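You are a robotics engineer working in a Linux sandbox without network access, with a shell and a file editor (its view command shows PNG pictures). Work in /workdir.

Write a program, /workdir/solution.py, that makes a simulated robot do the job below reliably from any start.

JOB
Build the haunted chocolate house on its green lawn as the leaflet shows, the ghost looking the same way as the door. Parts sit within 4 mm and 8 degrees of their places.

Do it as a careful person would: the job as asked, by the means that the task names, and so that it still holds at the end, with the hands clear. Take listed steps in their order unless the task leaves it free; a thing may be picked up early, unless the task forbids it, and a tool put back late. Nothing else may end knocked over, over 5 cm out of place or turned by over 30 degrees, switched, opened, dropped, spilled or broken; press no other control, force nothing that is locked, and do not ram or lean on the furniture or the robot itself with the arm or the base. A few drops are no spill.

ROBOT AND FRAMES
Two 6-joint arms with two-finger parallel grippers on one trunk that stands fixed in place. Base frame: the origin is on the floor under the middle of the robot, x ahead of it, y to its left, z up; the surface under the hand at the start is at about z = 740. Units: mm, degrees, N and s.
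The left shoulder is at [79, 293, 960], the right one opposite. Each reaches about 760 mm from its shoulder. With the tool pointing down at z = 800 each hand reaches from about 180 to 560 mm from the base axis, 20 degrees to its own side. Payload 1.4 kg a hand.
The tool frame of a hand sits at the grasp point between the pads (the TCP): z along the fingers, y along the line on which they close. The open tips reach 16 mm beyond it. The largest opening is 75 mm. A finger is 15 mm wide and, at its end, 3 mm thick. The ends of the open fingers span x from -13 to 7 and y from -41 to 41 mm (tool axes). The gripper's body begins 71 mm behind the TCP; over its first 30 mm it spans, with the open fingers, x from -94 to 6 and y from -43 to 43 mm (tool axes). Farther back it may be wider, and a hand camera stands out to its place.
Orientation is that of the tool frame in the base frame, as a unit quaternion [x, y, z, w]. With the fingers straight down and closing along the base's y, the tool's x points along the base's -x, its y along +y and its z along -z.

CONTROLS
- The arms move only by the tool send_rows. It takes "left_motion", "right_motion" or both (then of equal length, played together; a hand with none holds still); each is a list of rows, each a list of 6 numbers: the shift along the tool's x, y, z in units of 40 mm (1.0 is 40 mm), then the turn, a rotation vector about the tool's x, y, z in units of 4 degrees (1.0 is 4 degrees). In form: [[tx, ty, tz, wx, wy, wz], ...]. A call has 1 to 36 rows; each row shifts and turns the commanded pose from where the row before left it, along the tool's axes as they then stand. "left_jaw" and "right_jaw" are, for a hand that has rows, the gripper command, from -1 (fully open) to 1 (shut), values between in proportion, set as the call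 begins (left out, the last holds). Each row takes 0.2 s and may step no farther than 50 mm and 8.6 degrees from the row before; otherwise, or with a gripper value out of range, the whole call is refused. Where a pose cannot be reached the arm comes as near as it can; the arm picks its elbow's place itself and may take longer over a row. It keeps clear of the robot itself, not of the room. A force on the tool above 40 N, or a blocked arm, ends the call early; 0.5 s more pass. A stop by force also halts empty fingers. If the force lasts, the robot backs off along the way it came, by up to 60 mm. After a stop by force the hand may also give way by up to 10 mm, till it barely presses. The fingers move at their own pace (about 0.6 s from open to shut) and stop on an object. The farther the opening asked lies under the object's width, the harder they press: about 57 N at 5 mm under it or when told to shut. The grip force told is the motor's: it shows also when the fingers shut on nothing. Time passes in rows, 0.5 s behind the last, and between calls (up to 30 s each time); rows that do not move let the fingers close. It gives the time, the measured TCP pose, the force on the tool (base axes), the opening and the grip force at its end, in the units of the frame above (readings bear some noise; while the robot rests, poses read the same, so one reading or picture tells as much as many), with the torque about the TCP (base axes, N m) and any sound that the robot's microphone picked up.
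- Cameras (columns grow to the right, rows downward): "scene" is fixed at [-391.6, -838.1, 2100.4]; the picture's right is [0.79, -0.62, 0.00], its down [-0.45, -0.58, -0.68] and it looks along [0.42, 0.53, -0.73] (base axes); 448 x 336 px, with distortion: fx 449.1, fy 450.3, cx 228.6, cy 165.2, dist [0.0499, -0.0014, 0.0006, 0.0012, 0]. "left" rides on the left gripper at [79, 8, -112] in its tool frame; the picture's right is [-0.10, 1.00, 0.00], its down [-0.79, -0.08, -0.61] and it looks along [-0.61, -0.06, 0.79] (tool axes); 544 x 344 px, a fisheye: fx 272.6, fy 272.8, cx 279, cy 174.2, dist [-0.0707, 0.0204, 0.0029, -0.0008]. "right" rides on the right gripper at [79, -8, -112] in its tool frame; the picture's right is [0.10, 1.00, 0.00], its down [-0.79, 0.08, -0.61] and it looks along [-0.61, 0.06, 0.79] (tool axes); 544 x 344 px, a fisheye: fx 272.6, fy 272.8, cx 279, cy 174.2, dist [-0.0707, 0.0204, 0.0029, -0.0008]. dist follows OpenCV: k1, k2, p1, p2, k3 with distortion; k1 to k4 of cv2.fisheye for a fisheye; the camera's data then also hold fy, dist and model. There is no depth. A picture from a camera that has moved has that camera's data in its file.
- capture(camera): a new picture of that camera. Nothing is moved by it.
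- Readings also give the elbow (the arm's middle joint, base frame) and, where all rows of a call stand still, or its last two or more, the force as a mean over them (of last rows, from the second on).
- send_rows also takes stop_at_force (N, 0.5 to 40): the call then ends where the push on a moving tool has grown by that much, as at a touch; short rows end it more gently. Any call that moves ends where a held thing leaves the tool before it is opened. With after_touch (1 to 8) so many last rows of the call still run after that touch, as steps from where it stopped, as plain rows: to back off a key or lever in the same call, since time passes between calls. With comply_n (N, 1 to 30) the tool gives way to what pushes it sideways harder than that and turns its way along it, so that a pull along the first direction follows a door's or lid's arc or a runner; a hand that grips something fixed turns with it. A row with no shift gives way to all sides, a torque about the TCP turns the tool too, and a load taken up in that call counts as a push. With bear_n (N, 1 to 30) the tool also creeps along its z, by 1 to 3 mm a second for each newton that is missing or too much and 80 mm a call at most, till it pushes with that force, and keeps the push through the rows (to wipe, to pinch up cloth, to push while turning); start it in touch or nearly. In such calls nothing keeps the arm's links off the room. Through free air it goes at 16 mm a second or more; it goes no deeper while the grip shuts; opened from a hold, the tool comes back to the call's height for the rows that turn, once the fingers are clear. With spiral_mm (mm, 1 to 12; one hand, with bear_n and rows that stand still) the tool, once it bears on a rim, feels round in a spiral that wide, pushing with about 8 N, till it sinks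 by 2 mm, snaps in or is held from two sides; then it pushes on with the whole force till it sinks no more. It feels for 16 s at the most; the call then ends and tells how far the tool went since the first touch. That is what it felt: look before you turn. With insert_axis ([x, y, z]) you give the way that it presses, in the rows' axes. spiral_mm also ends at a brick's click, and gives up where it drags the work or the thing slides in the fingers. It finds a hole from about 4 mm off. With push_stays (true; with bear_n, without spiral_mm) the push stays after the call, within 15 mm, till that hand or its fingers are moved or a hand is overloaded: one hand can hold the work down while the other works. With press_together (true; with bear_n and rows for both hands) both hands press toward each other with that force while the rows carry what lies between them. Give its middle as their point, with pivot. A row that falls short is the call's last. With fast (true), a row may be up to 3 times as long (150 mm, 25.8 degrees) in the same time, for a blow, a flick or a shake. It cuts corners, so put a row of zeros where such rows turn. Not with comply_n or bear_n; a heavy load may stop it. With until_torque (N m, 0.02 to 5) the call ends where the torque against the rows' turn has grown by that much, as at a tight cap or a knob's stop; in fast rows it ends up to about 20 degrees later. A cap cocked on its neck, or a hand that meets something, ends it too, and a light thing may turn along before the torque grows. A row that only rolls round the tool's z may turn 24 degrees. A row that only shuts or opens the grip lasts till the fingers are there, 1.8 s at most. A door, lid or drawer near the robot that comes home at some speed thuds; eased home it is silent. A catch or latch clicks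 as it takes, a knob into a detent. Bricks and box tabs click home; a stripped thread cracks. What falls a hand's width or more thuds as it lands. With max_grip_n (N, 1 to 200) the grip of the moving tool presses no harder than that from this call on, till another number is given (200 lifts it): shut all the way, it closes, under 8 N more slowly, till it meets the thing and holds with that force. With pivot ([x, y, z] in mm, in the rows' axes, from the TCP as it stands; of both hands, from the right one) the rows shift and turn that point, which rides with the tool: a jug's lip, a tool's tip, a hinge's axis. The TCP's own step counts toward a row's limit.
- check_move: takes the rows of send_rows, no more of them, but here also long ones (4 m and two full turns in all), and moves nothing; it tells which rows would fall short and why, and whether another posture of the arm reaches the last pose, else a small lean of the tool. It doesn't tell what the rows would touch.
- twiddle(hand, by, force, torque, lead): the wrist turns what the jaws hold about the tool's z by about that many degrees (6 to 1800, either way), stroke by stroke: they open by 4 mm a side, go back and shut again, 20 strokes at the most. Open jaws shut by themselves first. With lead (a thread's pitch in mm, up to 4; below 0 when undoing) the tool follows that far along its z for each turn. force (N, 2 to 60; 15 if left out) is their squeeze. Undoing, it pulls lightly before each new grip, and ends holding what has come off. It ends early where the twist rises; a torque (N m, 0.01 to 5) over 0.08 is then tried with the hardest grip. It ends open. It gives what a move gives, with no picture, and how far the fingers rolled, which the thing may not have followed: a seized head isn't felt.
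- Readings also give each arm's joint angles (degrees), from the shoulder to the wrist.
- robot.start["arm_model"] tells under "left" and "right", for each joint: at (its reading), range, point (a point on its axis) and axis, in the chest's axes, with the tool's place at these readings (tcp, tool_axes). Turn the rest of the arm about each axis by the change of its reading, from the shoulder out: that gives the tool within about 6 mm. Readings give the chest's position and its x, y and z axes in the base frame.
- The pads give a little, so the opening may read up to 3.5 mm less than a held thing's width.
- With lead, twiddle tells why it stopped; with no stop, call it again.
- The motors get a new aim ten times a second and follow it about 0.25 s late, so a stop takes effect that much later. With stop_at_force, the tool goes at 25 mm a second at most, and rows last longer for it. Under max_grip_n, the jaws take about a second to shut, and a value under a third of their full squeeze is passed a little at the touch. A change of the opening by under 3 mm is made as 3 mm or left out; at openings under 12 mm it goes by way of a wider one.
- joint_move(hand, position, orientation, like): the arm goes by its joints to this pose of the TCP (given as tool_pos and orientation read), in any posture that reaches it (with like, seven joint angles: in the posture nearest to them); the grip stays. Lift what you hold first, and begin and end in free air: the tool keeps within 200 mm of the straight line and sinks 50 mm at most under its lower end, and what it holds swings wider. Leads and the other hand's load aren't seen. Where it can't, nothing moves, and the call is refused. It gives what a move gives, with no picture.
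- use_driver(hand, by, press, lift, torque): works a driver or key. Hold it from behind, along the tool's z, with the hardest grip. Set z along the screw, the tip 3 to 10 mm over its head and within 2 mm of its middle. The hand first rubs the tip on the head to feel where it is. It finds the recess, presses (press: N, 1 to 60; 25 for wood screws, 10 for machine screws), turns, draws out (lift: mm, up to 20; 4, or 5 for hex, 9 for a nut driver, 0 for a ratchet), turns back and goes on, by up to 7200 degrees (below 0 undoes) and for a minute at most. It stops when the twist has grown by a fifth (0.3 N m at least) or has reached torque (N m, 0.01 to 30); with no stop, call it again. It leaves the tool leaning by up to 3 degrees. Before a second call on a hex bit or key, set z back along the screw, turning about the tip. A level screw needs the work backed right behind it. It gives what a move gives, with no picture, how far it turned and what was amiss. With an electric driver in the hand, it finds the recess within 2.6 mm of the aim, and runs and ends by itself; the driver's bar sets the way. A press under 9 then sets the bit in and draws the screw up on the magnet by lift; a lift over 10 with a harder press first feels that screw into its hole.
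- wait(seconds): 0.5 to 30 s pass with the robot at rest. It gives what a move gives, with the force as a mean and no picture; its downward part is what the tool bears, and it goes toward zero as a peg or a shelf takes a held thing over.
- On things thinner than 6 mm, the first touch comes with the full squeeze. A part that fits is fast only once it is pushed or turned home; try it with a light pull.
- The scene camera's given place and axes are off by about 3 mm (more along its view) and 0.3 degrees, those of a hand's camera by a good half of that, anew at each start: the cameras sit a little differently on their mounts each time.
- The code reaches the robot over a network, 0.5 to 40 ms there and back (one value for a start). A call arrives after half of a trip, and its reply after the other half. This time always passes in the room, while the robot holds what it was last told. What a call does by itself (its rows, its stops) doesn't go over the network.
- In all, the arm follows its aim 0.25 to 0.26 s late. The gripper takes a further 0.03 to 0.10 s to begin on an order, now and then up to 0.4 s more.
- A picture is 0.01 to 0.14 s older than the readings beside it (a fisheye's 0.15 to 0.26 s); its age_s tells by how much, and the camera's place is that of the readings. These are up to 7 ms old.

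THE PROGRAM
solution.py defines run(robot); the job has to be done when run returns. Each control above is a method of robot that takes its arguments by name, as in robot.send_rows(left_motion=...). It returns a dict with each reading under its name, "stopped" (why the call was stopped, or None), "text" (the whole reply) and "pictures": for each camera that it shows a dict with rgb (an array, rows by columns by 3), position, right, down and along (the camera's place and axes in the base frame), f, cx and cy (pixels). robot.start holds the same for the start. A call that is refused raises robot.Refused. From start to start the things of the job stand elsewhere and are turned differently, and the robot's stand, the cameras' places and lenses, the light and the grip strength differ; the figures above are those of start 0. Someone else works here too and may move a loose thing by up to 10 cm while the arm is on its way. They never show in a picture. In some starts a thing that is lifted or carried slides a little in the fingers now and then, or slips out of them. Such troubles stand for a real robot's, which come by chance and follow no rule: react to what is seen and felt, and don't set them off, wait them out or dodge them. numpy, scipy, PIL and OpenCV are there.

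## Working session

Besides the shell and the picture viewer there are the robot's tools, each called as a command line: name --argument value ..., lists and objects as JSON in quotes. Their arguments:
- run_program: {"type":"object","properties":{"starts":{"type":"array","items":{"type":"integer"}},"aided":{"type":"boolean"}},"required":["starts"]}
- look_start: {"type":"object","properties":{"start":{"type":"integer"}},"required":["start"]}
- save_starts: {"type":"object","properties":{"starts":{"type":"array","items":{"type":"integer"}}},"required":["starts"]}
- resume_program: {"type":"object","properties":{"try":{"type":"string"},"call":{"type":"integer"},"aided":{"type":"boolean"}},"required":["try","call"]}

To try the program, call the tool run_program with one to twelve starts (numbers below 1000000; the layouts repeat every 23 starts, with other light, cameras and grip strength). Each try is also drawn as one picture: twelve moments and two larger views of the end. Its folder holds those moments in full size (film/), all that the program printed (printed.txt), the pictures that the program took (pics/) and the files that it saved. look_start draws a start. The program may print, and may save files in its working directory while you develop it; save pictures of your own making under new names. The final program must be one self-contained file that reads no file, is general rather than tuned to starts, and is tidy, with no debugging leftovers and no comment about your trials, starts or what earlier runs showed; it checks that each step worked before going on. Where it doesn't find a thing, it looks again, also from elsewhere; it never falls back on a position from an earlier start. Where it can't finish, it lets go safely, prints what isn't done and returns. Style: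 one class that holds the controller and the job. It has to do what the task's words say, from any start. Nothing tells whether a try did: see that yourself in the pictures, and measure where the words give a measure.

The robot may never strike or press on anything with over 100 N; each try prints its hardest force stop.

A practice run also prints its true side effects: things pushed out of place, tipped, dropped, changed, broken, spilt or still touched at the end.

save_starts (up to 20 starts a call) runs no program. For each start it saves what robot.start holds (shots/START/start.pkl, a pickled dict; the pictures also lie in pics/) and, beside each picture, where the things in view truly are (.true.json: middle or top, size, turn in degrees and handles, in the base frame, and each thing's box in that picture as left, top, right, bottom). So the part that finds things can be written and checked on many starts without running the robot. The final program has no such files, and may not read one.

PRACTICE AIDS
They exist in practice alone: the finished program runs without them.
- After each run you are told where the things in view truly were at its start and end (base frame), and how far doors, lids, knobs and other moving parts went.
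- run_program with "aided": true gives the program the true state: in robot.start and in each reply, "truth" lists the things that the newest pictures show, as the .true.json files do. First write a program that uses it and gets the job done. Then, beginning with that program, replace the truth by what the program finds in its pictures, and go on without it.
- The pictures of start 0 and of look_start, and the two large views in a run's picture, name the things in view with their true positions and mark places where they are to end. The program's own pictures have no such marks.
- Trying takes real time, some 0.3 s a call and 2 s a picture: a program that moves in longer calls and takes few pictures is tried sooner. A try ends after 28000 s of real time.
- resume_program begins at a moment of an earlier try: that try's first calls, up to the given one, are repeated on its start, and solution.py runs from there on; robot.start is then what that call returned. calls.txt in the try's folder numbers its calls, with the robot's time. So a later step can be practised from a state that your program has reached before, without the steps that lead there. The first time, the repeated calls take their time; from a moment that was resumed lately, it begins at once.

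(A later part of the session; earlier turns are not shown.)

```bash
cd /workdir; export OMP_NUM_THREADS=1 OPENBLAS_NUM_THREADS=1; ls -d runs/*/ck026_advance.pkl runs/*/ck02[0-9]_survey.pkl 2>/dev/null | cut -d/ -f2 | sort -u | tr '\n' ' '; cat > b.py <<'EOF'
from a import *
runs=sorted({f.split('/')[1] for f in glob.glob('runs/*/ck*_survey.pkl')},reverse=True)
seen=set()
for run in runs:
    lay=int(run.split('start')[1])%23
    if lay in seen: continue
    cks=sorted(glob.glob(f'runs/{run}/ck*_advance.pkl'),key=lambda f:int(os.path.basename(f)[2:].split('_')[0]))
    last=None
    try:
        for ck in cks:
            b=load(ck)
            if len(b.family(b.lawn))>1 or b.holder(): break
            last=ck
        b=load(last)
        m=margins(b,(0,20))
    except Exception as e:
        print(run,'err',e);continue
    seen.add(lay)
    print(run,lay,os.path.basename(last),as_step(b.lawn.pose)[[0,1,5]].round(),{k:[x and float(x) for x in v] for k,v in m.items()},flush=True)
EOF
timeout 560 python b.py
```

```text
019_start1 021_start12 021_start13 021_start14 021_start15 021_start16 021_start17 021_start18 021_start19 021_start20 021_start21 021_start22 021_start3 022_start0 022_start19 022_start3 024_start23 024_start24 024_start25 024_start26 024_start27 024_start29 024_start30 024_start31 024_start32 024_start33 024_start34 026_start0 026_start1 026_start10 026_start11 026_start2 026_start3 026_start4 026_start5 026_start6 026_start7 026_start8 026_start9 027_start35 027_start36 027_start37 027_start38 027_start39 027_start40 027_start41 027_start43 027_start44 027_start45 027_start46 027_start88 028_start47 028_start48 028_start49 028_start50 028_start51 028_start52 028_start53 028_start54 028_start59 028_start60 028_start62 028_start67 030_start55 030_start56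 030_start57 030_start58 030_start61 030_start63 030_start64 030_start66 030_start68 030_start69 030_start70 030_start71 031_start72 031_start73 031_start74 031_start75 031_start76 031_start77 031_start78 031_start79 031_start80 031_start81 031_start82 031_start83 037_start84 037_start85 037_start86 037_start87 037_start89 037_start90 037_start91 037_start92 037_start93 037_start94 037_start95 037_start96 041_start109 041_start110 041_start111 041_start112 041_start113 041_start114 041_start115 041_start116 041_start117 041_start118 041_start119 041_start120 041_start120 5 ck042_advance.pkl [433. 161.   1.] {'roof': [8.8, 8.8], 'tower': [6.3, 6.3], 'spire': [6.9, 6.9], 'pumpkin': [6.0, 6.0], 'ghost': [6.4, 6.4]}
041_start119 4 ck043_advance.pkl [376. 123. 144.] {'roof': [6.4, 6.4], 'tower': [6.4, 6.4], 'spire': [6.7, 6.7], 'pumpkin': [6.1, 6.1], 'ghost': [6.2, 6.2]}
041_start118 3 ck026_advance.pkl [ 436.  103. -103.] {'roof': [9.4, 9.4], 'tower': [6.4, 6.4], 'spire': [8.5, 8.5], 'pumpkin': [6.6, 6.6], 'ghost': [6.4, 6.4]}
041_start117 2 ck026_advance.pkl [458. 219.  -1.] {'roof': [6.4, 6.4], 'tower': [6.8, 6.8], 'spire': [6.9, 6.9], 'pumpkin': [6.1, 6.1], 'ghost': [6.0, 6.0]}
041_start116 1 ck043_advance.pkl [ 421.   32. -101.] {'roof': [7.3, 7.3], 'tower': [6.4, 6.4], 'spire': [7.0, 7.0], 'pumpkin': [6.2, 6.2], 'ghost': [7.0, 7.0]}
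041_start115 0 ck026_advance.pkl [ 433.  117. -120.] {'roof': [6.6, 6.6], 'tower': [6.4, 6.4], 'spire': [7.1, 7.1], 'pumpkin': [7.2, 7.2], 'ghost': [6.1, 6.1]}
041_start114 22 ck043_advance.pkl [399. 118. 146.] {'roof': [6.5, 6.5], 'tower': [6.4, 6.4], 'spire': [6.8, 6.8], 'pumpkin': [5.9, 5.9], 'ghost': [5.9, 5.9]}
041_start113 21 ck046_advance.pkl [507. 171.  -3.] {'roof': [7.8, 7.8], 'tower': [6.4, 6.4], 'spire': [7.0, 7.0], 'pumpkin': [8.3, 8.3], 'ghost': [6.6, 6.6]}
041_start112 20 ck043_advance.pkl [411.  61. -25.] {'roof': [6.5, 6.5], 'tower': [6.3, 6.3], 'spire': [7.0, 7.0], 'pumpkin': [6.2, 6.2], 'ghost': [6.2, 6.2]}
041_start111 19 ck042_advance.pkl [434.  56. -92.] {'roof': [6.5, 6.5], 'tower': [6.3, 6.3], 'spire': [6.8, 6.8], 'pumpkin': [6.0, 6.1], 'ghost': [6.2, 6.2]}
041_start110 18 ck026_advance.pkl [418. 150. 173.] {'roof': [6.8, 6.8], 'tower': [6.4, 6.4], 'spire': [7.8, 7.8], 'pumpkin': [6.1, 6.1], 'ghost': [6.0, 6.0]}
041_start109 17 ck060_advance.pkl [ 510.  109. -167.] {'roof': [9.3, 9.3], 'tower': [6.5, 6.5], 'spire': [7.3, 7.4], 'pumpkin': [6.3, 6.3], 'ghost': [6.2, 6.2]}
037_start85 16 ck070_advance.pkl [ 448.   92. -119.] {'roof': [8.6, 8.6], 'tower': [6.5, 6.5], 'spire': [7.0, 7.0], 'pumpkin': [6.5, 6.5], 'ghost': [6.0, 6.0]}
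037_start84 15 ck026_advance.pkl [426. 188. 176.] {'roof': [6.7, 6.7], 'tower': [6.2, 6.2], 'spire': [8.6, 8.6], 'pumpkin': [6.1, 6.1], 'ghost': [6.3, 6.3]}
031_start83 14 ck043_advance.pkl [458. 149. 175.] {'roof': [6.6, 6.6], 'tower': [6.6, 6.6], 'spire': [7.0, 7.0], 'pumpkin': [6.3, 6.3], 'ghost': [6.1, 6.1]}
031_start82 13 ck043_advance.pkl [ 481.  218. -177.] {'roof': [8.0, 8.0], 'tower': [6.7, 6.7], 'spire': [7.0, 7.0], 'pumpkin': [6.0, 6.0], 'ghost': [6.3, 6.3]}
031_start81 12 ck044_advance.pkl [359. 167. 172.] {'roof': [9.0, 9.0], 'tower': [6.7, 6.7], 'spire': [6.9, 6.9], 'pumpkin': [6.3, 6.3], 'ghost': [6.0, 6.0]}
031_start80 11 ck061_advance.pkl [452. 123. -94.] {'roof': [7.2, 7.2], 'tower': [6.6, 6.6], 'spire': [7.0, 7.0], 'pumpkin': [6.3, 6.3], 'ghost': [6.3, 6.3]}
031_start79 10 ck043_advance.pkl [372.  18. 160.] {'roof': [6.5, 6.5], 'tower': [6.3, 6.3], 'spire': [7.1, 7.1], 'pumpkin': [6.2, 6.2], 'ghost': [6.2, 6.2]}
031_start78 9 ck026_advance.pkl [417. 102. -93.] {'roof': [6.5, 6.5], 'tower': [6.3, 6.3], 'spire': [7.1, 7.1], 'pumpkin': [6.6, 6.6], 'ghost': [6.0, 6.0]}
031_start77 8 ck026_advance.pkl [495. 187. -26.] {'roof': [6.6, 6.6], 'tower': [8.0, 8.0], 'spire': [6.8, 6.8], 'pumpkin': [6.4, 6.4], 'ghost': [6.2, 6.2]}
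031_start76 7 ck043_advance.pkl [447. 168. 177.] {'roof': [8.5, 8.5], 'tower': [6.5, 6.5], 'spire': [7.2, 7.2], 'pumpkin': [6.2, 6.2], 'ghost': [6.1, 6.1]}
031_start75 6 ck042_advance.pkl [425. 137. 172.] {'roof': [8.7, 8.7], 'tower': [6.4, 6.4], 'spire': [6.7, 6.7], 'pumpkin': [6.1, 6.1], 'ghost': [6.2, 6.2]}
```

```bash
cd /workdir; export OMP_NUM_THREADS=1 OPENBLAS_NUM_THREADS=1; grep -n "HOPELESS =\|DRAG_COST =\|HOPELESS,\|AWKWARD =\|HANDING_ON =\|ATTEMPTS =" src/p[12].py; grep -n "^def rim" -A8 src/p1.py; grep -n "shift_lawn\|fetch_early\|block_home" src/*.py; cat ed.py build.sh; grep -n "COVERS" src/p*.py
```

```text
src/p2.py:75:HOPELESS, AWKWARD, HANDING_ON, DRAG_COST = 40.0, 10.0, 3.0, 2.5
src/p2.py:81:ATTEMPTS = 24
492:def rim(shape):
493-    """Points about 15 mm apart round a model's foot."""
494-    x, y, _ = shape.corners.max(0)
495-    corners = np.array([(x, y, 0), (-x, y, 0), (-x, -y, 0), (x, -y, 0), (x, y, 0)])
496-    return np.vstack([np.linspace(a, b, int(length(b - a) / 15) + 2)[1:] for a, b in zip(corners, corners[1:])])
src/p2.py:167:        self.parts, self.block_home = [], None
src/p4.py:502:    def shift_lawn(self, staying=-DRAG_COST):
src/p4.py:516:        if self.block_home is None:
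src/p4.py:517:            self.block_home = self.place(self.block)
src/p4.py:527:            return length(apply(poses, rim(self.block.shape)) - apply(self.block_home, rim(self.block.shape))).mean(-1)
src/p4.py:529:        return (self.block_home is not None and away(self.block.pose) > 30
src/p4.py:532:    def fetch_early(self):
src/p4.py:549:            eased = (part.parent is self.block and self.draw_block_near() or self.shift_lawn()
src/p4.py:551:        return eased or cost == np.inf and self.shift_lawn(HOPELESS)
src/p4.py:595:        if upright and bare and (self.shift_lawn() or self.fetch_early()):
class F:
    def __init__(s,name): s.f=f'/workdir/src/{name}.py' if '.' not in name else name;s.p=open(s.f).read()
    def sub(s,a,b):
        assert s.p.count(a)==1,(a,s.p.count(a));s.p=s.p.replace(a,b);open(s.f,'w').write(s.p);return s
    def cut(s,a,b,new):
        i=s.p.index(a);j=s.p.index(b,i);s.p=s.p[:i]+new+s.p[j:];open(s.f,'w').write(s.p);return s
#!/bin/bash
# ./build.sh [dev]
cd /workdir
if [ -n "$1" ]; then cat src/p1.py src/p2.py src/p3.py src/p4.py src/dev.py > solution.py
else cat src/p1.py src/p2.py src/p3.py src/p4.py | grep -v 'view.fits' > solution.py; fi
if [ -n "$2" ]; then cat $2 >> solution.py; fi
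src/p2.py:22:COVERS = {'side wall': 'roof', 'moon gable': 'roof', 'door gable': 'roof', 'tower': 'spire'}
src/p4.py:398:            walls = [part for part in self.family(base) if COVERS.get(part.kind) == 'roof']
src/p4.py:592:                if cover.kind == COVERS.get(part.kind) and cover.parent is cover.base:
```

```bash
cd /workdir; export OMP_NUM_THREADS=1 OPENBLAS_NUM_THREADS=1; cat >> src/p1.py <<'EOF'


def rim_way(shape, poses, pose):
    """How far a model's rim goes on average from one pose to each of the others."""
    return length(apply(poses, rim(shape)) - apply(pose, rim(shape))).mean(-1)
EOF
python - <<'EOF'
from ed import F
F('p2').sub("self.parts, self.block_home = [], None","self.parts, self.block_home, self.dead_ends = [], None, []")
f=F('p4')
f.sub('''    def shift_lawn(self, staying=-DRAG_COST):
        """Drags the lawn if the steps left are much easier elsewhere. Returns whether it did."""''',
'''    def shift_lawn(self):
        """Drags the lawn if the steps left are much easier elsewhere, away from dead ends. Returns whether it did."""''')
f.sub('''            return (self.effort(lawns, blocks) + pulling).min(1)

        return self.drag(self.lawn, self.drag_path(self.lawn, cost_at, staying))''',
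'''            shunned = sum(np.exp(-(rim_way(self.lawn.shape, lawns, pose) / 50) ** 2) for pose in self.dead_ends)
            return (self.effort(lawns, blocks) + pulling).min(1) + shunned * HOPELESS / 2

        return self.drag(self.lawn, self.drag_path(self.lawn, cost_at))''')
f.sub('''            return length(apply(poses, rim(self.block.shape)) - apply(self.block_home, rim(self.block.shape))).mean(-1)
''','''            return rim_way(self.block.shape, poses, self.block_home)
''')
f.sub('''"""Brings a loose part nearer if the house would later bar the way to it. Returns whether it did."""''',
'''"""Brings a loose part nearer if the house, or a slightly higher one, would later bar the way to it.

        Returns whether it did.
        """''')
f.sub('''            part.parent, part.pose = part.base, self.seats(part)[0]
        self.restore(memory)
        if barred:''','''            part.parent, part.pose = part.base, shift(z=20 * (part.base is self.lawn)) @ self.seats(part)[0]
        self.restore(memory)
        if barred:''')
f.sub('''        return eased or cost == np.inf and self.shift_lawn(HOPELESS)
''','''        if eased or cost < np.inf:
            return eased
        self.dead_ends.append(self.lawn.pose)
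        return self.shift_lawn()
''')
f.sub('''        A part that the pictures don't show where they should is looked for.
''','''        A part that the pictures don't show where they should is looked for, unless it stands in the roof's shade.
''')
f.sub('''            if absences[part.number] >= 2:
''','''            if absences[part.number] >= 2 and not (part.kind == 'side wall' and self.roof.parent is self.lawn):
''')
F('p3').sub("def drag_path(self, tray, cost_at, staying=-DRAG_COST):","def drag_path(self, tray, cost_at):").sub("costs[here] += staying","costs[here] -= DRAG_COST")
EOF
tail -16 src/p1.py; head -8 src/p2.py; grep -n "drag_path\|shift_lawn" src/dev.py
cat > b.py <<'EOF'
from a import *
for x,y,yaw in ((465,120,-119),(448,92,-119)):
    b=load('runs/037_start85/ck608_advance.pkl')
    print([p.kind for p in b.parts_left()],as_step(b.lawn.pose).round(),as_step(b.block.pose).round())
    b.lawn.pose=shift(x,y,740)@turn(Z,yaw)
    b.ghost.pose=shift(684,30,740)@turn(Z,as_step(b.ghost.pose)[5])
    done=[]
    def take(plan): done.append(plan)
    def put(arm,base,seats): pass
    def drag(tray,path):
        counts = {int(np.ceil(share * len(path))) for share in (1, 0.8, 0.6, 0.45, 0.3)}
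        for count in sorted(counts - {1}, reverse=True):
            if Builder.plan(b,tray, path[:count - 1], path[count - 1:count], 5):
                tray.pose=path[count-1]; print('  dragged',count,len(path),as_step(tray.pose)[[0,1,5]].round(),flush=True); return True
        tray.attempts += len(path) > 1
        print('  no drag',len(path));return False
    b.take,b.put,b.drag=take,put,drag
    for k in range(8):
        t=time.time()
        plan=Builder.plan(b,b.ghost,[b.ghost.pose],b.goals(b.ghost))
        cost=plan.cost if plan else np.inf
        print(k,'cost',cost,flush=True)
        e=cost>AWKWARD and b.ease(b.ghost,cost)
        print('  eased',e,len(done),'%.0fs'%(time.time()-t))
        if done or plan and not e: break
EOF
timeout 500 python b.py
```

```text
    """The room that the table and the obstacles leave about a hand and its load at each of these poses."""
    points = apply(tools, np.vstack([HAND[:, :3] + HAND[:, 4:] * [0, gap / 2, 0], load]))
    room = np.minimum(distances(obstacles, points), points[..., 2] - TABLE * floor)
    return (room - np.r_[HAND[:, 3], np.zeros(len(load))]).min(-1)


def rim(shape):
    """Points about 15 mm apart round a model's foot."""
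    x, y, _ = shape.corners.max(0)
    corners = np.array([(x, y, 0), (-x, y, 0), (-x, -y, 0), (x, -y, 0), (x, y, 0)])
    return np.vstack([np.linspace(a, b, int(length(b - a) / 15) + 2)[1:] for a, b in zip(corners, corners[1:])])


def rim_way(shape, poses, pose):
    """How far a model's rim goes on average from one pose to each of the others."""
    return length(apply(poses, rim(shape)) - apply(pose, rim(shape))).mean(-1)


# ---------------------------------------------------------------- the job

RACK = (('tombstone', -28, -96), ('tombstone', 28, -96), ('side wall', 0, -48), ('side wall', 0, 0),
        ('door gable', 0, 48), ('moon gable', 0, 96))
LOOSE = ('roof', 'tower', 'spire', 'ghost', 'pumpkin')
TRAYS = ('lawn', 'block')
['ghost'] [ 449.   92.  740.    0.   -0. -118.] [ 559.  356.  740.    0.    0. -120.]
0 cost inf
  dragged 7 7 [ 465.    0. -119.]
  eased True 0 32s
1 cost 10.059241622067214
  eased True 1 5s
['ghost'] [ 449.   92.  740.    0.   -0. -118.] [ 559.  356.  740.    0.    0. -120.]
0 cost inf
  dragged 5 5 [448.  12. -79.]
  eased True 0 32s
1 cost inf
  eased True 1 4s
```

```bash
cd /workdir; export OMP_NUM_THREADS=1 OPENBLAS_NUM_THREADS=1; grep -n "def add_thing" -A16 src/p2.py; grep -n "attempts" src/p*.py
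```

```text
204:    def add_thing(self, kind, parent=None, pose=None, covariance=0.0):
205-        thing = self.add_frame(
206-            parent, pose, covariance, kind=kind, number=len(self.things), shape=MODELS[kind], grasps=list_grasps(kind),
207-            base=None, spot=None,  # where a part belongs
208-            support=0.0, shown=0, missed=False,  # the share met of the points shown in the last picture
209-            lost=False,  # whether it shows neither in its place nor anywhere else
210-            origin=None, dropped=None, doubt=1.0,  # where a hand took it from, lost it, and how unsure its hold is
211-            attempts=0, misses=0, halts=0, rightings=0,  # how often its step, a grasp, an approach, its hole was tried
212-            face=np.zeros(len(FACINGS)))
213-        self.things.append(thing)
214-        return thing
215-
216-    def read_tool(self, hand):
217-        pose = shift(*self.reply[hand + '_tool_pos'])
218-        pose[:3, :3] = Rotation.from_quat(self.reply[hand + '_orientation']).as_matrix()
219-        return pose
220-
src/p2.py:211:            attempts=0, misses=0, halts=0, rightings=0,  # how often its step, a grasp, an approach, its hole was tried
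src/p2.py:657:        middle, radius, random = thing.shape.middle, thing.shape.radius, np.random.default_rng(thing.attempts)
src/p3.py:311:        chance = np.random.default_rng(thing.attempts)
src/p3.py:353:        gains += np.random.default_rng(part.attempts).uniform(0, 4, (len(PUSHES), 1)) - length(PUSHES) / 30
src/p3.py:418:        costs += np.random.default_rng(tray.attempts).uniform(0, min(tray.attempts, DRAG_COST), costs.shape)
src/p4.py:499:        tray.attempts += len(path) > 1
src/p4.py:540:            if part.parent is None and part.pose is not None and not part.attempts:
src/p4.py:545:            barred.attempts += 1
src/p4.py:587:                part.attempts += 5
src/p4.py:653:            while self.parts_left() and self.parts_left()[0].attempts < ATTEMPTS:
src/p4.py:655:                part.attempts += 1
```

```bash
cd /workdir; export OMP_NUM_THREADS=1 OPENBLAS_NUM_THREADS=1; python - <<'EOF'
from ed import F
F('p2').sub("self.parts, self.block_home, self.dead_ends = [], None, []","self.parts, self.block_home = [], None").sub(
"""            face=np.zeros(len(FACINGS)))
        self.things""","""            dead_ends=[],  # the lawn's poses in which no hand could do its step
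            face=np.zeros(len(FACINGS)))
        self.things""")
f=F('p4')
f.sub('''    def shift_lawn(self):
        """Drags the lawn if the steps left are much easier elsewhere, away from dead ends. Returns whether it did."""''',
'''    def shift_lawn(self, part):
        """Drags the lawn if this part's step and those after it are much easier elsewhere. Returns whether it did."""''')
f.sub("for pose in self.dead_ends)","for pose in part.dead_ends)")
f.sub("self.draw_block_near() or self.shift_lawn()","self.draw_block_near() or self.shift_lawn(part)")
f.sub('''        self.dead_ends.append(self.lawn.pose)
        return self.shift_lawn()''','''        part.dead_ends.append(self.lawn.pose)
        return self.shift_lawn(part)''')
f.sub("(self.shift_lawn() or self.fetch_early())","(self.shift_lawn(part) or self.fetch_early())")
F('dev').sub("rightings=0, doubt=1.0)","rightings=0, doubt=1.0, dead_ends=[])")
EOF
timeout 300 python b.py; cat > c.py <<'EOF'
from a import *
for x,y,yaw in ((448,120,-119),(430,130,-119)):
    b=load('runs/037_start85/ck043_advance.pkl')
    b.lawn.pose=shift(x,y,740)@turn(Z,yaw)
    b.take=lambda plan: print('  take',plan.thing.kind,plan.arm.hand,round(plan.cost,1))
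    b.put=lambda arm,base,seats: print('  put',as_step(seats[0]).round())
    b.drag=lambda tray,path: print('  path',len(path)) or False
    b.parts[0].attempts=1
    print(x,y,b.shift_lawn(b.parts[0]),b.fetch_early())
EOF
timeout 200 python c.py; ./build.sh; awk 'length>120' solution.py; python -m pyflakes solution.py 2>&1 | head; diff old/solution_042.py solution.py
```

```text
['ghost'] [ 449.   92.  740.    0.   -0. -118.] [ 559.  356.  740.    0.    0. -120.]
0 cost inf
  dragged 7 7 [ 465.    0. -119.]
  eased True 0 33s
1 cost 10.059241622067214
  eased True 1 5s
['ghost'] [ 449.   92.  740.    0.   -0. -118.] [ 559.  356.  740.    0.    0. -120.]
0 cost inf
  dragged 5 5 [448.  12. -79.]
  eased True 0 35s
1 cost inf
  eased True 1 5s
  path 1
  take ghost left 11.1
  put [400. 440. 740.   0.   0.   0.]
448 120 False True
  path 2
  take ghost left 9.7
  put [400. 440. 740.   0.   0.   0.]
430 130 False True
python3.13: No module named pyflakes
498a499,503
> def rim_way(shape, poses, pose):
>     """How far a model's rim goes on average from one pose to each of the others."""
>     return length(apply(poses, rim(shape)) - apply(pose, rim(shape))).mean(-1)
> 
> 
707a713
>             dead_ends=[],  # the lawn's poses in which no hand could do its step
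1639c1645
<     def drag_path(self, tray, cost_at, staying=-DRAG_COST):
---
>     def drag_path(self, tray, cost_at):
1656c1662
<         costs[here] += staying
---
>         costs[here] -= DRAG_COST
1941c1947
<         A part that the pictures don't show where they should is looked for.
---
>         A part that the pictures don't show where they should is looked for, unless it stands in the roof's shade.
1960c1966
<             if absences[part.number] >= 2:
---
>             if absences[part.number] >= 2 and not (part.kind == 'side wall' and self.roof.parent is self.lawn):
2313,2314c2319,2320
<     def shift_lawn(self, staying=-DRAG_COST):
<         """Drags the lawn if the steps left are much easier elsewhere. Returns whether it did."""
---
>     def shift_lawn(self, part):
>         """Drags the lawn if this part's step and those after it are much easier elsewhere. Returns whether it did."""
2321c2327,2328
<             return (self.effort(lawns, blocks) + pulling).min(1)
---
>             shunned = sum(np.exp(-(rim_way(self.lawn.shape, lawns, pose) / 50) ** 2) for pose in part.dead_ends)
>             return (self.effort(lawns, blocks) + pulling).min(1) + shunned * HOPELESS / 2
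2323c2330
<         return self.drag(self.lawn, self.drag_path(self.lawn, cost_at, staying))
---
>         return self.drag(self.lawn, self.drag_path(self.lawn, cost_at))
2338c2345
<             return length(apply(poses, rim(self.block.shape)) - apply(self.block_home, rim(self.block.shape))).mean(-1)
---
>             return rim_way(self.block.shape, poses, self.block_home)
2344c2351,2354
<         """Brings a loose part nearer if the house would later bar the way to it. Returns whether it did."""
---
>         """Brings a loose part nearer if the house, or a slightly higher one, would later bar the way to it.
> 
>         Returns whether it did.
>         """
2349c2359
<             part.parent, part.pose = part.base, self.seats(part)[0]
---
>             part.parent, part.pose = part.base, shift(z=20 * (part.base is self.lawn)) @ self.seats(part)[0]
2360c2370
<             eased = (part.parent is self.block and self.draw_block_near() or self.shift_lawn()
---
>             eased = (part.parent is self.block and self.draw_block_near() or self.shift_lawn(part)
2362c2372,2375
<         return eased or cost == np.inf and self.shift_lawn(HOPELESS)
---
>         if eased or cost < np.inf:
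>             return eased
>         part.dead_ends.append(self.lawn.pose)
>         return self.shift_lawn(part)
2406c2419
<         if upright and bare and (self.shift_lawn() or self.fetch_early()):
---
>         if upright and bare and (self.shift_lawn(part) or self.fetch_early()):
```

```bash
cd /workdir; python - <<'EOF'
import ast,re,collections
s=open('solution.py').read();t=ast.parse(s)
words=collections.Counter(re.findall(r'[A-Za-z_]\w*',s))
names=[n.name for n in ast.walk(t) if isinstance(n,(ast.FunctionDef,ast.ClassDef))]
names+=[x.id for n in t.body if isinstance(n,ast.Assign) for g in n.targets for x in ast.walk(g) if isinstance(x,ast.Name)]
names+=[(a.asname or a.name) for n in t.body if isinstance(n,(ast.Import,ast.ImportFrom)) for a in n.names]
print('unused',[n for n in names if words[n]<2])
print('classes',[n.name for n in t.body if isinstance(n,ast.ClassDef)])
print([l.strip() for l in s.split('\n') if re.search(r'print\(|open\(|truth|pickle|imwrite|TODO|trial|start \d',l)])
EOF
head -20 solution.py; cp -r src old/src_c23; cp solution.py old/solution_043.py
```

```text
unused ['__init__']
classes ['Builder']
['trials = np.tile(amounts, ((2 * counts + 1).prod(), 1))', 'trials[:, pair] += list(itertools.product(*(np.linspace(-span, span, 2 * n + 1) * (n > 0) for n in counts)))', 'amounts = trials[match(trials, apart).argmax()]', "print('Trouble:', trouble)", "print('Not done:', ', '.join(undone))"]
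"""Builds the haunted chocolate house on its lawn.

The hand cameras match outlines of the parts' models to their pictures. One Kalman filter
keeps the places of all things together with the errors of both arms, so that a held part
and its hole are known relative to each other. Units: mm, degrees, N.
"""
import functools
import itertools
from types import SimpleNamespace as Record

import cv2
import numpy as np
from scipy import ndimage
from scipy.interpolate import BPoly
from scipy.spatial import ConvexHull
from scipy.spatial.transform import Rotation

# ---------------------------------------------------------------- poses

X, Y, Z = range(3)
```

run_program --starts '[133,134,135,136,137,138,139,140,141,142,143,154]'

```text
start 133: the program ran to its end; ended at 854 s after 578 calls; force stops 0; side effects: none; picture: runs/043_start133/film.png
truly, at the start (base frame, mm): chocolate lawn middle [418.0, 149.0, 748.0], turned 173.0 degrees; moon gable middle [569.0, 435.0, 807.0], turned -63.0 degrees; door gable middle [526.0, 413.0, 807.0], turned -63.0 degrees; purple roof middle [557.0, -290.0, 786.0], turned 166.0 degrees; side wall middle [483.0, 391.0, 780.0], turned -63.0 degrees; side wall middle [441.0, 369.0, 780.0], turned -63.0 degrees; round tower middle [406.0, -285.0, 799.0], turned -116.0 degrees; purple spire middle [570.0, -135.0, 772.0], turned 142.0 degrees; tombstone middle [385.0, 372.0, 770.0], turned -63.0 degrees; tombstone middle [411.0, 323.0, 770.0], turned -63.0 degrees; chocolate ghost middle [294.0, -27.0, 769.0], turned 69.0 degrees; chocolate pumpkin middle [296.0, -102.0, 763.0], turned 30.0 degrees; slotted block middle [483.0, 391.0, 749.0], turned -63.0 degrees
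truly, at the end (base frame, mm): chocolate lawn middle [418.0, 149.0, 748.0], turned 173.0 degrees; moon gable middle [436.0, 83.0, 805.0], turned -7.0 degrees; door gable middle [446.0, 165.0, 805.0], turned 173.0 degrees; purple roof middle [441.0, 125.0, 852.0], turned 173.0 degrees; side wall middle [389.0, 130.0, 778.0], turned -97.0 degrees; round tower middle [335.0, 127.0, 805.0], turned -48.0 degrees; purple spire middle [334.0, 128.0, 887.0], turned 149.0 degrees; tombstone middle [479.0, 202.0, 768.0], turned -7.0 degrees; tombstone middle [520.0, 196.0, 768.0], turned -7.0 degrees; chocolate ghost middle [336.0, 206.0, 775.0], turned 172.0 degrees; chocolate pumpkin middle [397.0, 207.0, 769.0], turned 82.0 degrees; slotted block middle [483.0, 392.0, 749.0], turned -63.0 degrees

start 134: the program ran to its end; ended at 964 s after 697 calls; force stops 0; side effects: none; picture: runs/043_start134/film.png
truly, at the start (base frame, mm): chocolate lawn middle [455.0, 56.0, 748.0], turned -84.0 degrees; moon gable middle [541.0, 289.0, 807.0], turned -89.0 degrees; door gable middle [493.0, 288.0, 807.0], turned -89.0 degrees; purple roof middle [494.0, -213.0, 786.0], turned 163.0 degrees; side wall middle [445.0, 288.0, 780.0], turned -89.0 degrees; side wall middle [397.0, 287.0, 780.0], turned -89.0 degrees; round tower middle [311.0, -317.0, 799.0], turned 119.0 degrees; purple spire middle [276.0, -82.0, 772.0], turned -31.0 degrees; tombstone middle [348.0, 315.0, 770.0], turned -89.0 degrees; tombstone middle [349.0, 259.0, 770.0], turned -89.0 degrees; chocolate ghost middle [383.0, -358.0, 769.0], turned 94.0 degrees; chocolate pumpkin middle [292.0, 45.0, 763.0], turned -41.0 degrees; slotted block middle [445.0, 288.0, 749.0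], turned -89.0 degrees; leaflet middle [750.0, 28.0, 873.0], turned -93.0 degrees
truly, at the end (base frame, mm): chocolate lawn middle [449.0, -95.0, 748.0], turned -58.0 degrees; moon gable middle [489.0, -41.0, 805.0], turned -58.0 degrees; door gable middle [421.0, -84.0, 805.0], turned -58.0 degrees; purple roof middle [455.0, -62.0, 852.0], turned 122.0 degrees; side wall middle [428.0, -19.0, 778.0], turned 32.0 degrees; round tower middle [519.0, -145.0, 805.0], turned -117.0 degrees; purple spire middle [518.0, -145.0, 887.0], turned -178.0 degrees; tombstone middle [370.0, -80.0, 768.0], turned 122.0 degrees; tombstone middle [348.0, -45.0, 768.0], turned 122.0 degrees; chocolate ghost middle [456.0, -194.0, 775.0], turned -63.0 degrees; chocolate pumpkin middle [417.0, -147.0, 769.0], turned 97.0 degrees; slotted block middle [445.0, 288.0, 749.0], turned -89.0 degrees
Trouble: the arm was stopped

start 135: the program ran to its end; ended at 843 s after 569 calls; force stops 0; side effects: none; picture: runs/043_start135/film.png
truly, at the start (base frame, mm): chocolate lawn middle [449.0, 64.0, 748.0], turned -8.0 degrees; moon gable middle [507.0, 367.0, 807.0], turned -69.0 degrees; door gable middle [463.0, 350.0, 807.0], turned -69.0 degrees; purple roof middle [475.0, -253.0, 786.0], turned -152.0 degrees; side wall middle [418.0, 332.0, 780.0], turned -69.0 degrees; side wall middle [373.0, 315.0, 780.0], turned -69.0 degrees; round tower middle [327.0, -362.0, 799.0], turned -107.0 degrees; purple spire middle [385.0, -111.0, 772.0], turned -153.0 degrees; tombstone middle [318.0, 323.0, 770.0], turned -69.0 degrees; tombstone middle [339.0, 271.0, 770.0], turned -69.0 degrees; chocolate ghost middle [288.0, -115.0, 769.0], turned 87.0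 degrees; chocolate pumpkin middle [238.0, 121.0, 763.0], turned -60.0 degrees; slotted block middle [418.0, 332.0, 749.0], turned -69.0 degrees
truly, at the end (base frame, mm): chocolate lawn middle [408.0, 61.0, 748.0], turned -26.0 degrees; moon gable middle [413.0, 129.0, 805.0], turned -26.0 degrees; door gable middle [377.0, 55.0, 805.0], turned -26.0 degrees; purple roof middle [394.0, 91.0, 852.0], turned -26.0 degrees; side wall middle [349.0, 115.0, 778.0], turned -116.0 degrees; round tower middle [494.0, 55.0, 805.0], turned -116.0 degrees; purple spire middle [494.0, 54.0, 887.0], turned -134.0 degrees; tombstone middle [333.0, 32.0, 768.0], turned 154.0 degrees; tombstone middle [296.0, 50.0, 768.0], turned 154.0 degrees; chocolate ghost middle [466.0, -20.0, 775.0], turned -25.0 degrees; chocolate pumpkin middle [408.0, 0.0, 769.0], turned -101.0 degrees; slotted block middle [418.0, 332.0, 749.0], turned -69.0 degrees

start 136: the program ran to its end; ended at 905 s after 613 calls; force stops 0; side effects: none; picture: runs/043_start136/film.png
truly, at the start (base frame, mm): chocolate lawn middle [544.0, 170.0, 748.0], turned -3.0 degrees; moon gable middle [607.0, 411.0, 807.0], turned -85.0 degrees; door gable middle [560.0, 407.0, 807.0], turned -85.0 degrees; purple roof middle [618.0, -101.0, 786.0], turned -34.0 degrees; side wall middle [512.0, 403.0, 780.0], turned -85.0 degrees; side wall middle [464.0, 399.0, 780.0], turned -85.0 degrees; round tower middle [397.0, -365.0, 799.0], turned -87.0 degrees; purple spire middle [479.0, -142.0, 772.0], turned 112.0 degrees; tombstone middle [414.0, 423.0, 770.0], turned -85.0 degrees; tombstone middle [418.0, 367.0, 770.0], turned -85.0 degrees; chocolate ghost middle [527.0, 23.0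, 769.0], turned -113.0 degrees; chocolate pumpkin middle [700.0, -259.0, 763.0], turned -53.0 degrees; slotted block middle [512.0, 403.0, 749.0], turned -85.0 degrees
truly, at the end (base frame, mm): chocolate lawn middle [508.0, 171.0, 748.0], turned -3.0 degrees; moon gable middle [487.0, 235.0, 805.0], turned -3.0 degrees; door gable middle [483.0, 154.0, 805.0], turned -3.0 degrees; purple roof middle [485.0, 194.0, 852.0], turned -3.0 degrees; side wall middle [433.0, 197.0, 778.0], turned 87.0 degrees; round tower middle [590.0, 198.0, 805.0], turned -30.0 degrees; purple spire middle [591.0, 197.0, 887.0], turned 107.0 degrees; tombstone middle [451.0, 114.0, 768.0], turned 176.0 degrees; tombstone middle [410.0, 117.0, 768.0], turned 177.0 degrees; chocolate ghost middle [594.0, 118.0, 775.0], turned -4.0 degrees; chocolate pumpkin middle [534.0, 114.0, 769.0], turned 33.0 degrees; slotted block middle [516.0, 405.0, 749.0], turned -87.0 degrees

start 137: the program ran to its end; ended at 936 s after 631 calls; force stops 0; side effects: none; picture: runs/043_start137/film.png
truly, at the start (base frame, mm): chocolate lawn middle [476.0, 77.0, 748.0], turned 108.0 degrees; moon gable middle [434.0, 377.0, 807.0], turned -100.0 degrees; door gable middle [386.0, 385.0, 807.0], turned -100.0 degrees; purple roof middle [500.0, -211.0, 786.0], turned -92.0 degrees; side wall middle [339.0, 393.0, 780.0], turned -100.0 degrees; side wall middle [292.0, 401.0, 780.0], turned -100.0 degrees; round tower middle [377.0, -242.0, 799.0], turned 120.0 degrees; purple spire middle [258.0, -60.0, 772.0], turned -24.0 degrees; tombstone middle [249.0, 437.0, 770.0], turned -100.0 degrees; tombstone middle [240.0, 382.0, 770.0], turned -100.0 degrees; chocolate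 ghost middle [290.0, 274.0, 769.0], turned -167.0 degrees; chocolate pumpkin middle [247.0, 14.0, 763.0], turned -115.0 degrees; slotted block middle [339.0, 393.0, 749.0], turned -100.0 degrees
truly, at the end (base frame, mm): chocolate lawn middle [399.0, 117.0, 748.0], turned 146.0 degrees; moon gable middle [386.0, 50.0, 805.0], turned 146.0 degrees; door gable middle [431.0, 118.0, 805.0], turned 146.0 degrees; purple roof middle [409.0, 85.0, 852.0], turned -34.0 degrees; side wall middle [366.0, 113.0, 778.0], turned -124.0 degrees; round tower middle [316.0, 134.0, 805.0], turned 133.0 degrees; purple spire middle [316.0, 134.0, 887.0], turned -57.0 degrees; tombstone middle [478.0, 137.0, 768.0], turned -34.0 degrees; tombstone middle [513.0, 113.0, 768.0], turned 146.0 degrees; chocolate ghost middle [352.0, 205.0, 775.0], turned 144.0 degrees; chocolate pumpkin middle [406.0, 179.0, 769.0], turned 32.0 degrees; slotted block middle [339.0, 393.0, 749.0], turned -100.0 degrees

start 138: the program ran to its end; ended at 891 s after 617 calls; force stops 0; side effects: none; picture: runs/043_start138/film.png
truly, at the start (base frame, mm): chocolate lawn middle [433.0, 119.0, 748.0], turned -121.0 degrees; moon gable middle [501.0, 379.0, 807.0], turned -111.0 degrees; door gable middle [456.0, 396.0, 807.0], turned -111.0 degrees; purple roof middle [495.0, -170.0, 786.0], turned -90.0 degrees; side wall middle [411.0, 413.0, 780.0], turned -111.0 degrees; side wall middle [367.0, 430.0, 780.0], turned -111.0 degrees; round tower middle [276.0, -230.0, 799.0], turned 180.0 degrees; purple spire middle [488.0, -298.0, 772.0], turned 147.0 degrees; tombstone middle [332.0, 474.0, 770.0], turned -111.0 degrees; tombstone middle [312.0, 421.0, 770.0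], turned -111.0 degrees; chocolate ghost middle [315.0, -90.0, 769.0], turned -75.0 degrees; chocolate pumpkin middle [599.0, -119.0, 763.0], turned -41.0 degrees; slotted block middle [411.0, 413.0, 749.0], turned -111.0 degrees; leaflet middle [753.0, 15.0, 873.0], turned -90.0 degrees
truly, at the end (base frame, mm): chocolate lawn middle [433.0, 119.0, 748.0], turned -121.0 degrees; moon gable middle [500.0, 108.0, 805.0], turned -121.0 degrees; door gable middle [430.0, 149.0, 805.0], turned -121.0 degrees; purple roof middle [465.0, 128.0, 852.0], turned -121.0 degrees; side wall middle [438.0, 85.0, 778.0], turned 149.0 degrees; round tower middle [420.0, 34.0, 805.0], turned -104.0 degrees; purple spire middle [420.0, 35.0, 887.0], turned -169.0 degrees; tombstone middle [409.0, 195.0, 768.0], turned -121.0 degrees; tombstone middle [430.0, 231.0, 768.0], turned -121.0 degrees; chocolate ghost middle [347.0, 68.0, 775.0], turned -118.0 degrees; chocolate pumpkin middle [371.0, 123.0, 769.0], turned 173.0 degrees; slotted block middle [411.0, 413.0, 749.0], turned -111.0 degrees
Trouble: the pumpkin slipped out

start 139: the program ran to its end; ended at 900 s after 614 calls; force stops 0; side effects: none; picture: runs/043_start139/film.png
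truly, at the start (base frame, mm): chocolate lawn middle [509.0, 31.0, 748.0], turned -24.0 degrees; moon gable middle [655.0, 283.0, 807.0], turned -95.0 degrees; door gable middle [607.0, 287.0, 807.0], turned -95.0 degrees; purple roof middle [641.0, -258.0, 786.0], turned -81.0 degrees; side wall middle [560.0, 291.0, 780.0], turned -95.0 degrees; side wall middle [512.0, 295.0, 780.0], turned -95.0 degrees; round tower middle [438.0, -219.0, 799.0], turned 85.0 degrees; purple spire middle [476.0, -368.0, 772.0], turned 88.0 degrees; tombstone middle [466.0, 327.0, 770.0], turned -95.0 degrees; tombstone middle [462.0, 271.0, 770.0], turned -95.0 degrees; chocolate ghost middle [618.0, -398.0, 769.0], turned -123.0 degrees; chocolate pumpkin middle [373.0, -308.0, 763.0], turned -140.0 degrees; slotted block middle [560.0, 291.0, 749.0], turned -95.0 degrees
truly, at the end (base frame, mm): chocolate lawn middle [426.0, 36.0, 748.0], turned -101.0 degrees; moon gable middle [492.0, 48.0, 805.0], turned -100.0 degrees; door gable middle [412.0, 64.0, 805.0], turned -100.0 degrees; purple roof middle [452.0, 56.0, 852.0], turned -101.0 degrees; side wall middle [442.0, 6.0, 778.0], turned 170.0 degrees; side wall middle [461.0, 107.0, 778.0], turned 169.0 degrees; round tower middle [443.0, -48.0, 805.0], turned 104.0 degrees; purple spire middle [443.0, -48.0, 887.0], turned -43.0 degrees; tombstone middle [377.0, 99.0, 768.0], turned -100.0 degrees; tombstone middle [384.0, 141.0, 768.0], turned 80.0 degrees; chocolate ghost middle [363.0, -41.0, 775.0], turned -100.0 degrees; chocolate pumpkin middle [365.0, 19.0, 769.0], turned -60.0 degrees

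start 140: the program ran to its end; ended at 832 s after 540 calls; force stops 0; side effects: none; picture: runs/043_start140/film.png
truly, at the start (base frame, mm): chocolate lawn middle [461.0, 221.0, 748.0], turned -1.0 degrees; moon gable middle [529.0, 514.0, 807.0], turned -62.0 degrees; door gable middle [486.0, 491.0, 807.0], turned -62.0 degrees; purple roof middle [448.0, -196.0, 786.0], turned -85.0 degrees; side wall middle [444.0, 469.0, 780.0], turned -62.0 degrees; side wall middle [401.0, 447.0, 780.0], turned -62.0 degrees; round tower middle [544.0, 9.0, 799.0], turned -52.0 degrees; purple spire middle [285.0, -206.0, 772.0], turned 41.0 degrees; tombstone middle [346.0, 449.0, 770.0], turned -62.0 degrees; tombstone middle [372.0, 400.0, 770.0], turned -62.0 degrees; chocolate ghost middle [323.0, -12.0, 769.0], turned 73.0 degrees; chocolate pumpkin middle [256.0, 294.0, 763.0], turned -29.0 degrees; slotted block middle [444.0, 469.0, 749.0], turned -62.0 degrees
truly, at the end (base frame, mm): chocolate lawn middle [461.0, 221.0, 748.0], turned -1.0 degrees; purple roof middle [436.0, 242.0, 852.0], turned -1.0 degrees; round tower middle [542.0, 253.0, 805.0], turned -7.0 degrees; purple spire middle [541.0, 252.0, 887.0], turned 31.0 degrees; tombstone middle [406.0, 163.0, 768.0], turned 179.0 degrees; tombstone middle [364.0, 162.0, 768.0], turned 178.0 degrees; chocolate ghost middle [548.0, 173.0, 775.0], turned 1.0 degrees; chocolate pumpkin middle [488.0, 165.0, 769.0], turned -120.0 degrees; slotted block middle [444.0, 469.0, 749.0], turned -62.0 degrees
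Trouble: the spire slipped out

start 141: the program ran to its end; ended at 802 s after 530 calls; force stops 0; side effects: none; picture: runs/043_start141/film.png
truly, at the start (base frame, mm): chocolate lawn middle [436.0, 110.0, 748.0], turned -103.0 degrees; moon gable middle [566.0, 374.0, 807.0], turned -97.0 degrees; door gable middle [519.0, 380.0, 807.0], turned -97.0 degrees; purple roof middle [646.0, -33.0, 786.0], turned -87.0 degrees; side wall middle [471.0, 387.0, 780.0], turned -97.0 degrees; side wall middle [423.0, 393.0, 780.0], turned -97.0 degrees; round tower middle [351.0, -203.0, 799.0], turned -11.0 degrees; purple spire middle [637.0, 110.0, 772.0], turned 101.0 degrees; tombstone middle [379.0, 427.0, 770.0], turned -97.0 degrees; tombstone middle [372.0, 371.0, 770.0], turned -97.0 degrees; chocolate ghost middle [450.0, -334.0, 769.0], turned 75.0 degrees; chocolate pumpkin middle [543.0, -275.0, 763.0], turned -124.0 degrees; slotted block middle [471.0, 387.0, 749.0], turned -97.0 degrees
truly, at the end (base frame, mm): chocolate lawn middle [436.0, 110.0, 748.0], turned -103.0 degrees; moon gable middle [504.0, 119.0, 805.0], turned 77.0 degrees; door gable middle [423.0, 138.0, 805.0], turned -103.0 degrees; purple roof middle [464.0, 129.0, 852.0], turned -103.0 degrees; side wall middle [451.0, 79.0, 778.0], turned 167.0 degrees; round tower middle [450.0, 25.0, 805.0], turned -9.0 degrees; purple spire middle [449.0, 25.0, 887.0], turned 57.0 degrees; tombstone middle [390.0, 176.0, 768.0], turned -103.0 degrees; tombstone middle [400.0, 216.0, 768.0], turned -103.0 degrees; chocolate ghost middle [370.0, 35.0, 775.0], turned -101.0 degrees; chocolate pumpkin middle [376.0, 95.0, 769.0], turned -77.0 degrees; slotted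 block middle [471.0, 386.0, 749.0], turned -97.0 degrees
Trouble: the spire is not where it was

start 142: the program ran to its end; ended at 1039 s after 623 calls; force stops 0; side effects: none; picture: runs/043_start142/film.png
truly, at the start (base frame, mm): chocolate lawn middle [413.0, 122.0, 748.0], turned 87.0 degrees; moon gable middle [502.0, 416.0, 807.0], turned -78.0 degrees; door gable middle [455.0, 406.0, 807.0], turned -78.0 degrees; purple roof middle [446.0, -252.0, 786.0], turned -98.0 degrees; side wall middle [408.0, 395.0, 780.0], turned -78.0 degrees; side wall middle [361.0, 385.0, 780.0], turned -78.0 degrees; round tower middle [374.0, -127.0, 799.0], turned 63.0 degrees; purple spire middle [259.0, 11.0, 772.0], turned 29.0 degrees; tombstone middle [308.0, 402.0, 770.0], turned -78.0 degrees; tombstone middle [320.0, 347.0, 770.0], turned -78.0 degrees; chocolate ghost middle [211.0, 226.0, 769.0], turned -9.0 degrees; chocolate pumpkin middle [287.0, -85.0, 763.0], turned 117.0 degrees; slotted block middle [408.0, 395.0, 749.0], turned -78.0 degrees
truly, at the end (base frame, mm): chocolate lawn middle [378.0, 118.0, 748.0], turned 144.0 degrees; moon gable middle [362.0, 52.0, 805.0], turned 144.0 degrees; door gable middle [410.0, 118.0, 805.0], turned 144.0 degrees; purple roof middle [386.0, 85.0, 852.0], turned -36.0 degrees; side wall middle [345.0, 115.0, 778.0], turned 54.0 degrees; round tower middle [295.0, 139.0, 805.0], turned 102.0 degrees; purple spire middle [295.0, 139.0, 887.0], turned -172.0 degrees; tombstone middle [458.0, 133.0, 768.0], turned -36.0 degrees; tombstone middle [491.0, 109.0, 768.0], turned -36.0 degrees; chocolate ghost middle [336.0, 208.0, 775.0], turned 144.0 degrees; chocolate pumpkin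 middle [388.0, 179.0, 769.0], turned -100.0 degrees; slotted block middle [408.0, 395.0, 749.0], turned -78.0 degrees
Trouble: the pumpkin is not where it was
Trouble: the ghost is not where it was

start 143: the program ran to its end; ended at 929 s after 612 calls; force stops 0; side effects: none; picture: runs/043_start143/film.png
truly, at the start (base frame, mm): chocolate lawn middle [551.0, 160.0, 748.0], turned 1.0 degrees; moon gable middle [668.0, 366.0, 807.0], turned -123.0 degrees; door gable middle [628.0, 392.0, 807.0], turned -123.0 degrees; purple roof middle [581.0, -30.0, 786.0], turned -5.0 degrees; side wall middle [587.0, 418.0, 780.0], turned -123.0 degrees; side wall middle [547.0, 444.0, 780.0], turned -123.0 degrees; round tower middle [361.0, -51.0, 799.0], turned -122.0 degrees; purple spire middle [358.0, -157.0, 772.0], turned -109.0 degrees; tombstone middle [522.0, 494.0, 770.0], turned -123.0 degrees; tombstone middle [492.0, 447.0, 770.0], turned -123.0 degrees; chocolate ghost middle [511.0, -162.0, 769.0], turned 69.0 degrees; chocolate pumpkin middle [409.0, 333.0, 763.0], turned -140.0 degrees; slotted block middle [587.0, 418.0, 749.0], turned -123.0 degrees
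truly, at the end (base frame, mm): chocolate lawn middle [433.0, 158.0, 748.0], turned 1.0 degrees; moon gable middle [408.0, 220.0, 805.0], turned -179.0 degrees; door gable middle [409.0, 140.0, 805.0], turned 1.0 degrees; purple roof middle [408.0, 180.0, 852.0], turned 1.0 degrees; side wall middle [357.0, 179.0, 778.0], turned 91.0 degrees; round tower middle [512.0, 191.0, 805.0], turned -91.0 degrees; purple spire middle [513.0, 191.0, 887.0], turned -63.0 degrees; tombstone middle [380.0, 98.0, 768.0], turned 0.0 degrees; tombstone middle [338.0, 97.0, 768.0], turned -179.0 degrees; chocolate ghost middle [523.0, 111.0, 775.0], turned 3.0 degrees

start 154: the program ran to its end; ended at 954 s after 651 calls; force stops 0; side effects: none; picture: runs/043_start154/film.png
truly, at the start (base frame, mm): chocolate lawn middle [485.0, 50.0, 748.0], turned -175.0 degrees; moon gable middle [639.0, 299.0, 807.0], turned -120.0 degrees; door gable middle [597.0, 323.0, 807.0], turned -120.0 degrees; purple roof middle [620.0, -168.0, 786.0], turned 81.0 degrees; side wall middle [556.0, 347.0, 780.0], turned -120.0 degrees; side wall middle [514.0, 370.0, 780.0], turned -120.0 degrees; round tower middle [440.0, -162.0, 799.0], turned -172.0 degrees; purple spire middle [415.0, -317.0, 772.0], turned 14.0 degrees; tombstone middle [487.0, 419.0, 770.0], turned -120.0 degrees; tombstone middle [459.0, 370.0, 770.0], turned -120.0 degrees; chocolate ghost middle [681.0, 23.0, 769.0], turned -167.0 degrees; chocolate pumpkin middle [525.0, -291.0, 763.0], turned 90.0 degrees; slotted block middle [556.0, 347.0, 749.0], turned -120.0 degrees
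truly, at the end (base frame, mm): chocolate lawn middle [443.0, 98.0, 748.0], turned -113.0 degrees; moon gable middle [511.0, 97.0, 805.0], turned -113.0 degrees; door gable middle [436.0, 128.0, 805.0], turned -113.0 degrees; purple roof middle [473.0, 113.0, 852.0], turned 67.0 degrees; side wall middle [454.0, 65.0, 778.0], turned 157.0 degrees; side wall middle [493.0, 159.0, 778.0], turned 157.0 degrees; round tower middle [442.0, 12.0, 805.0], turned -165.0 degrees; purple spire middle [443.0, 13.0, 887.0], turned 111.0 degrees; tombstone middle [409.0, 171.0, 768.0], turned -113.0 degrees; tombstone middle [425.0, 210.0, 768.0], turned -113.0 degrees; chocolate ghost middle [365.0, 36.0, 775.0], turned -115.0 degrees; chocolate pumpkin middle [381.0, 95.0, 769.0], turned -8.0 degrees
```

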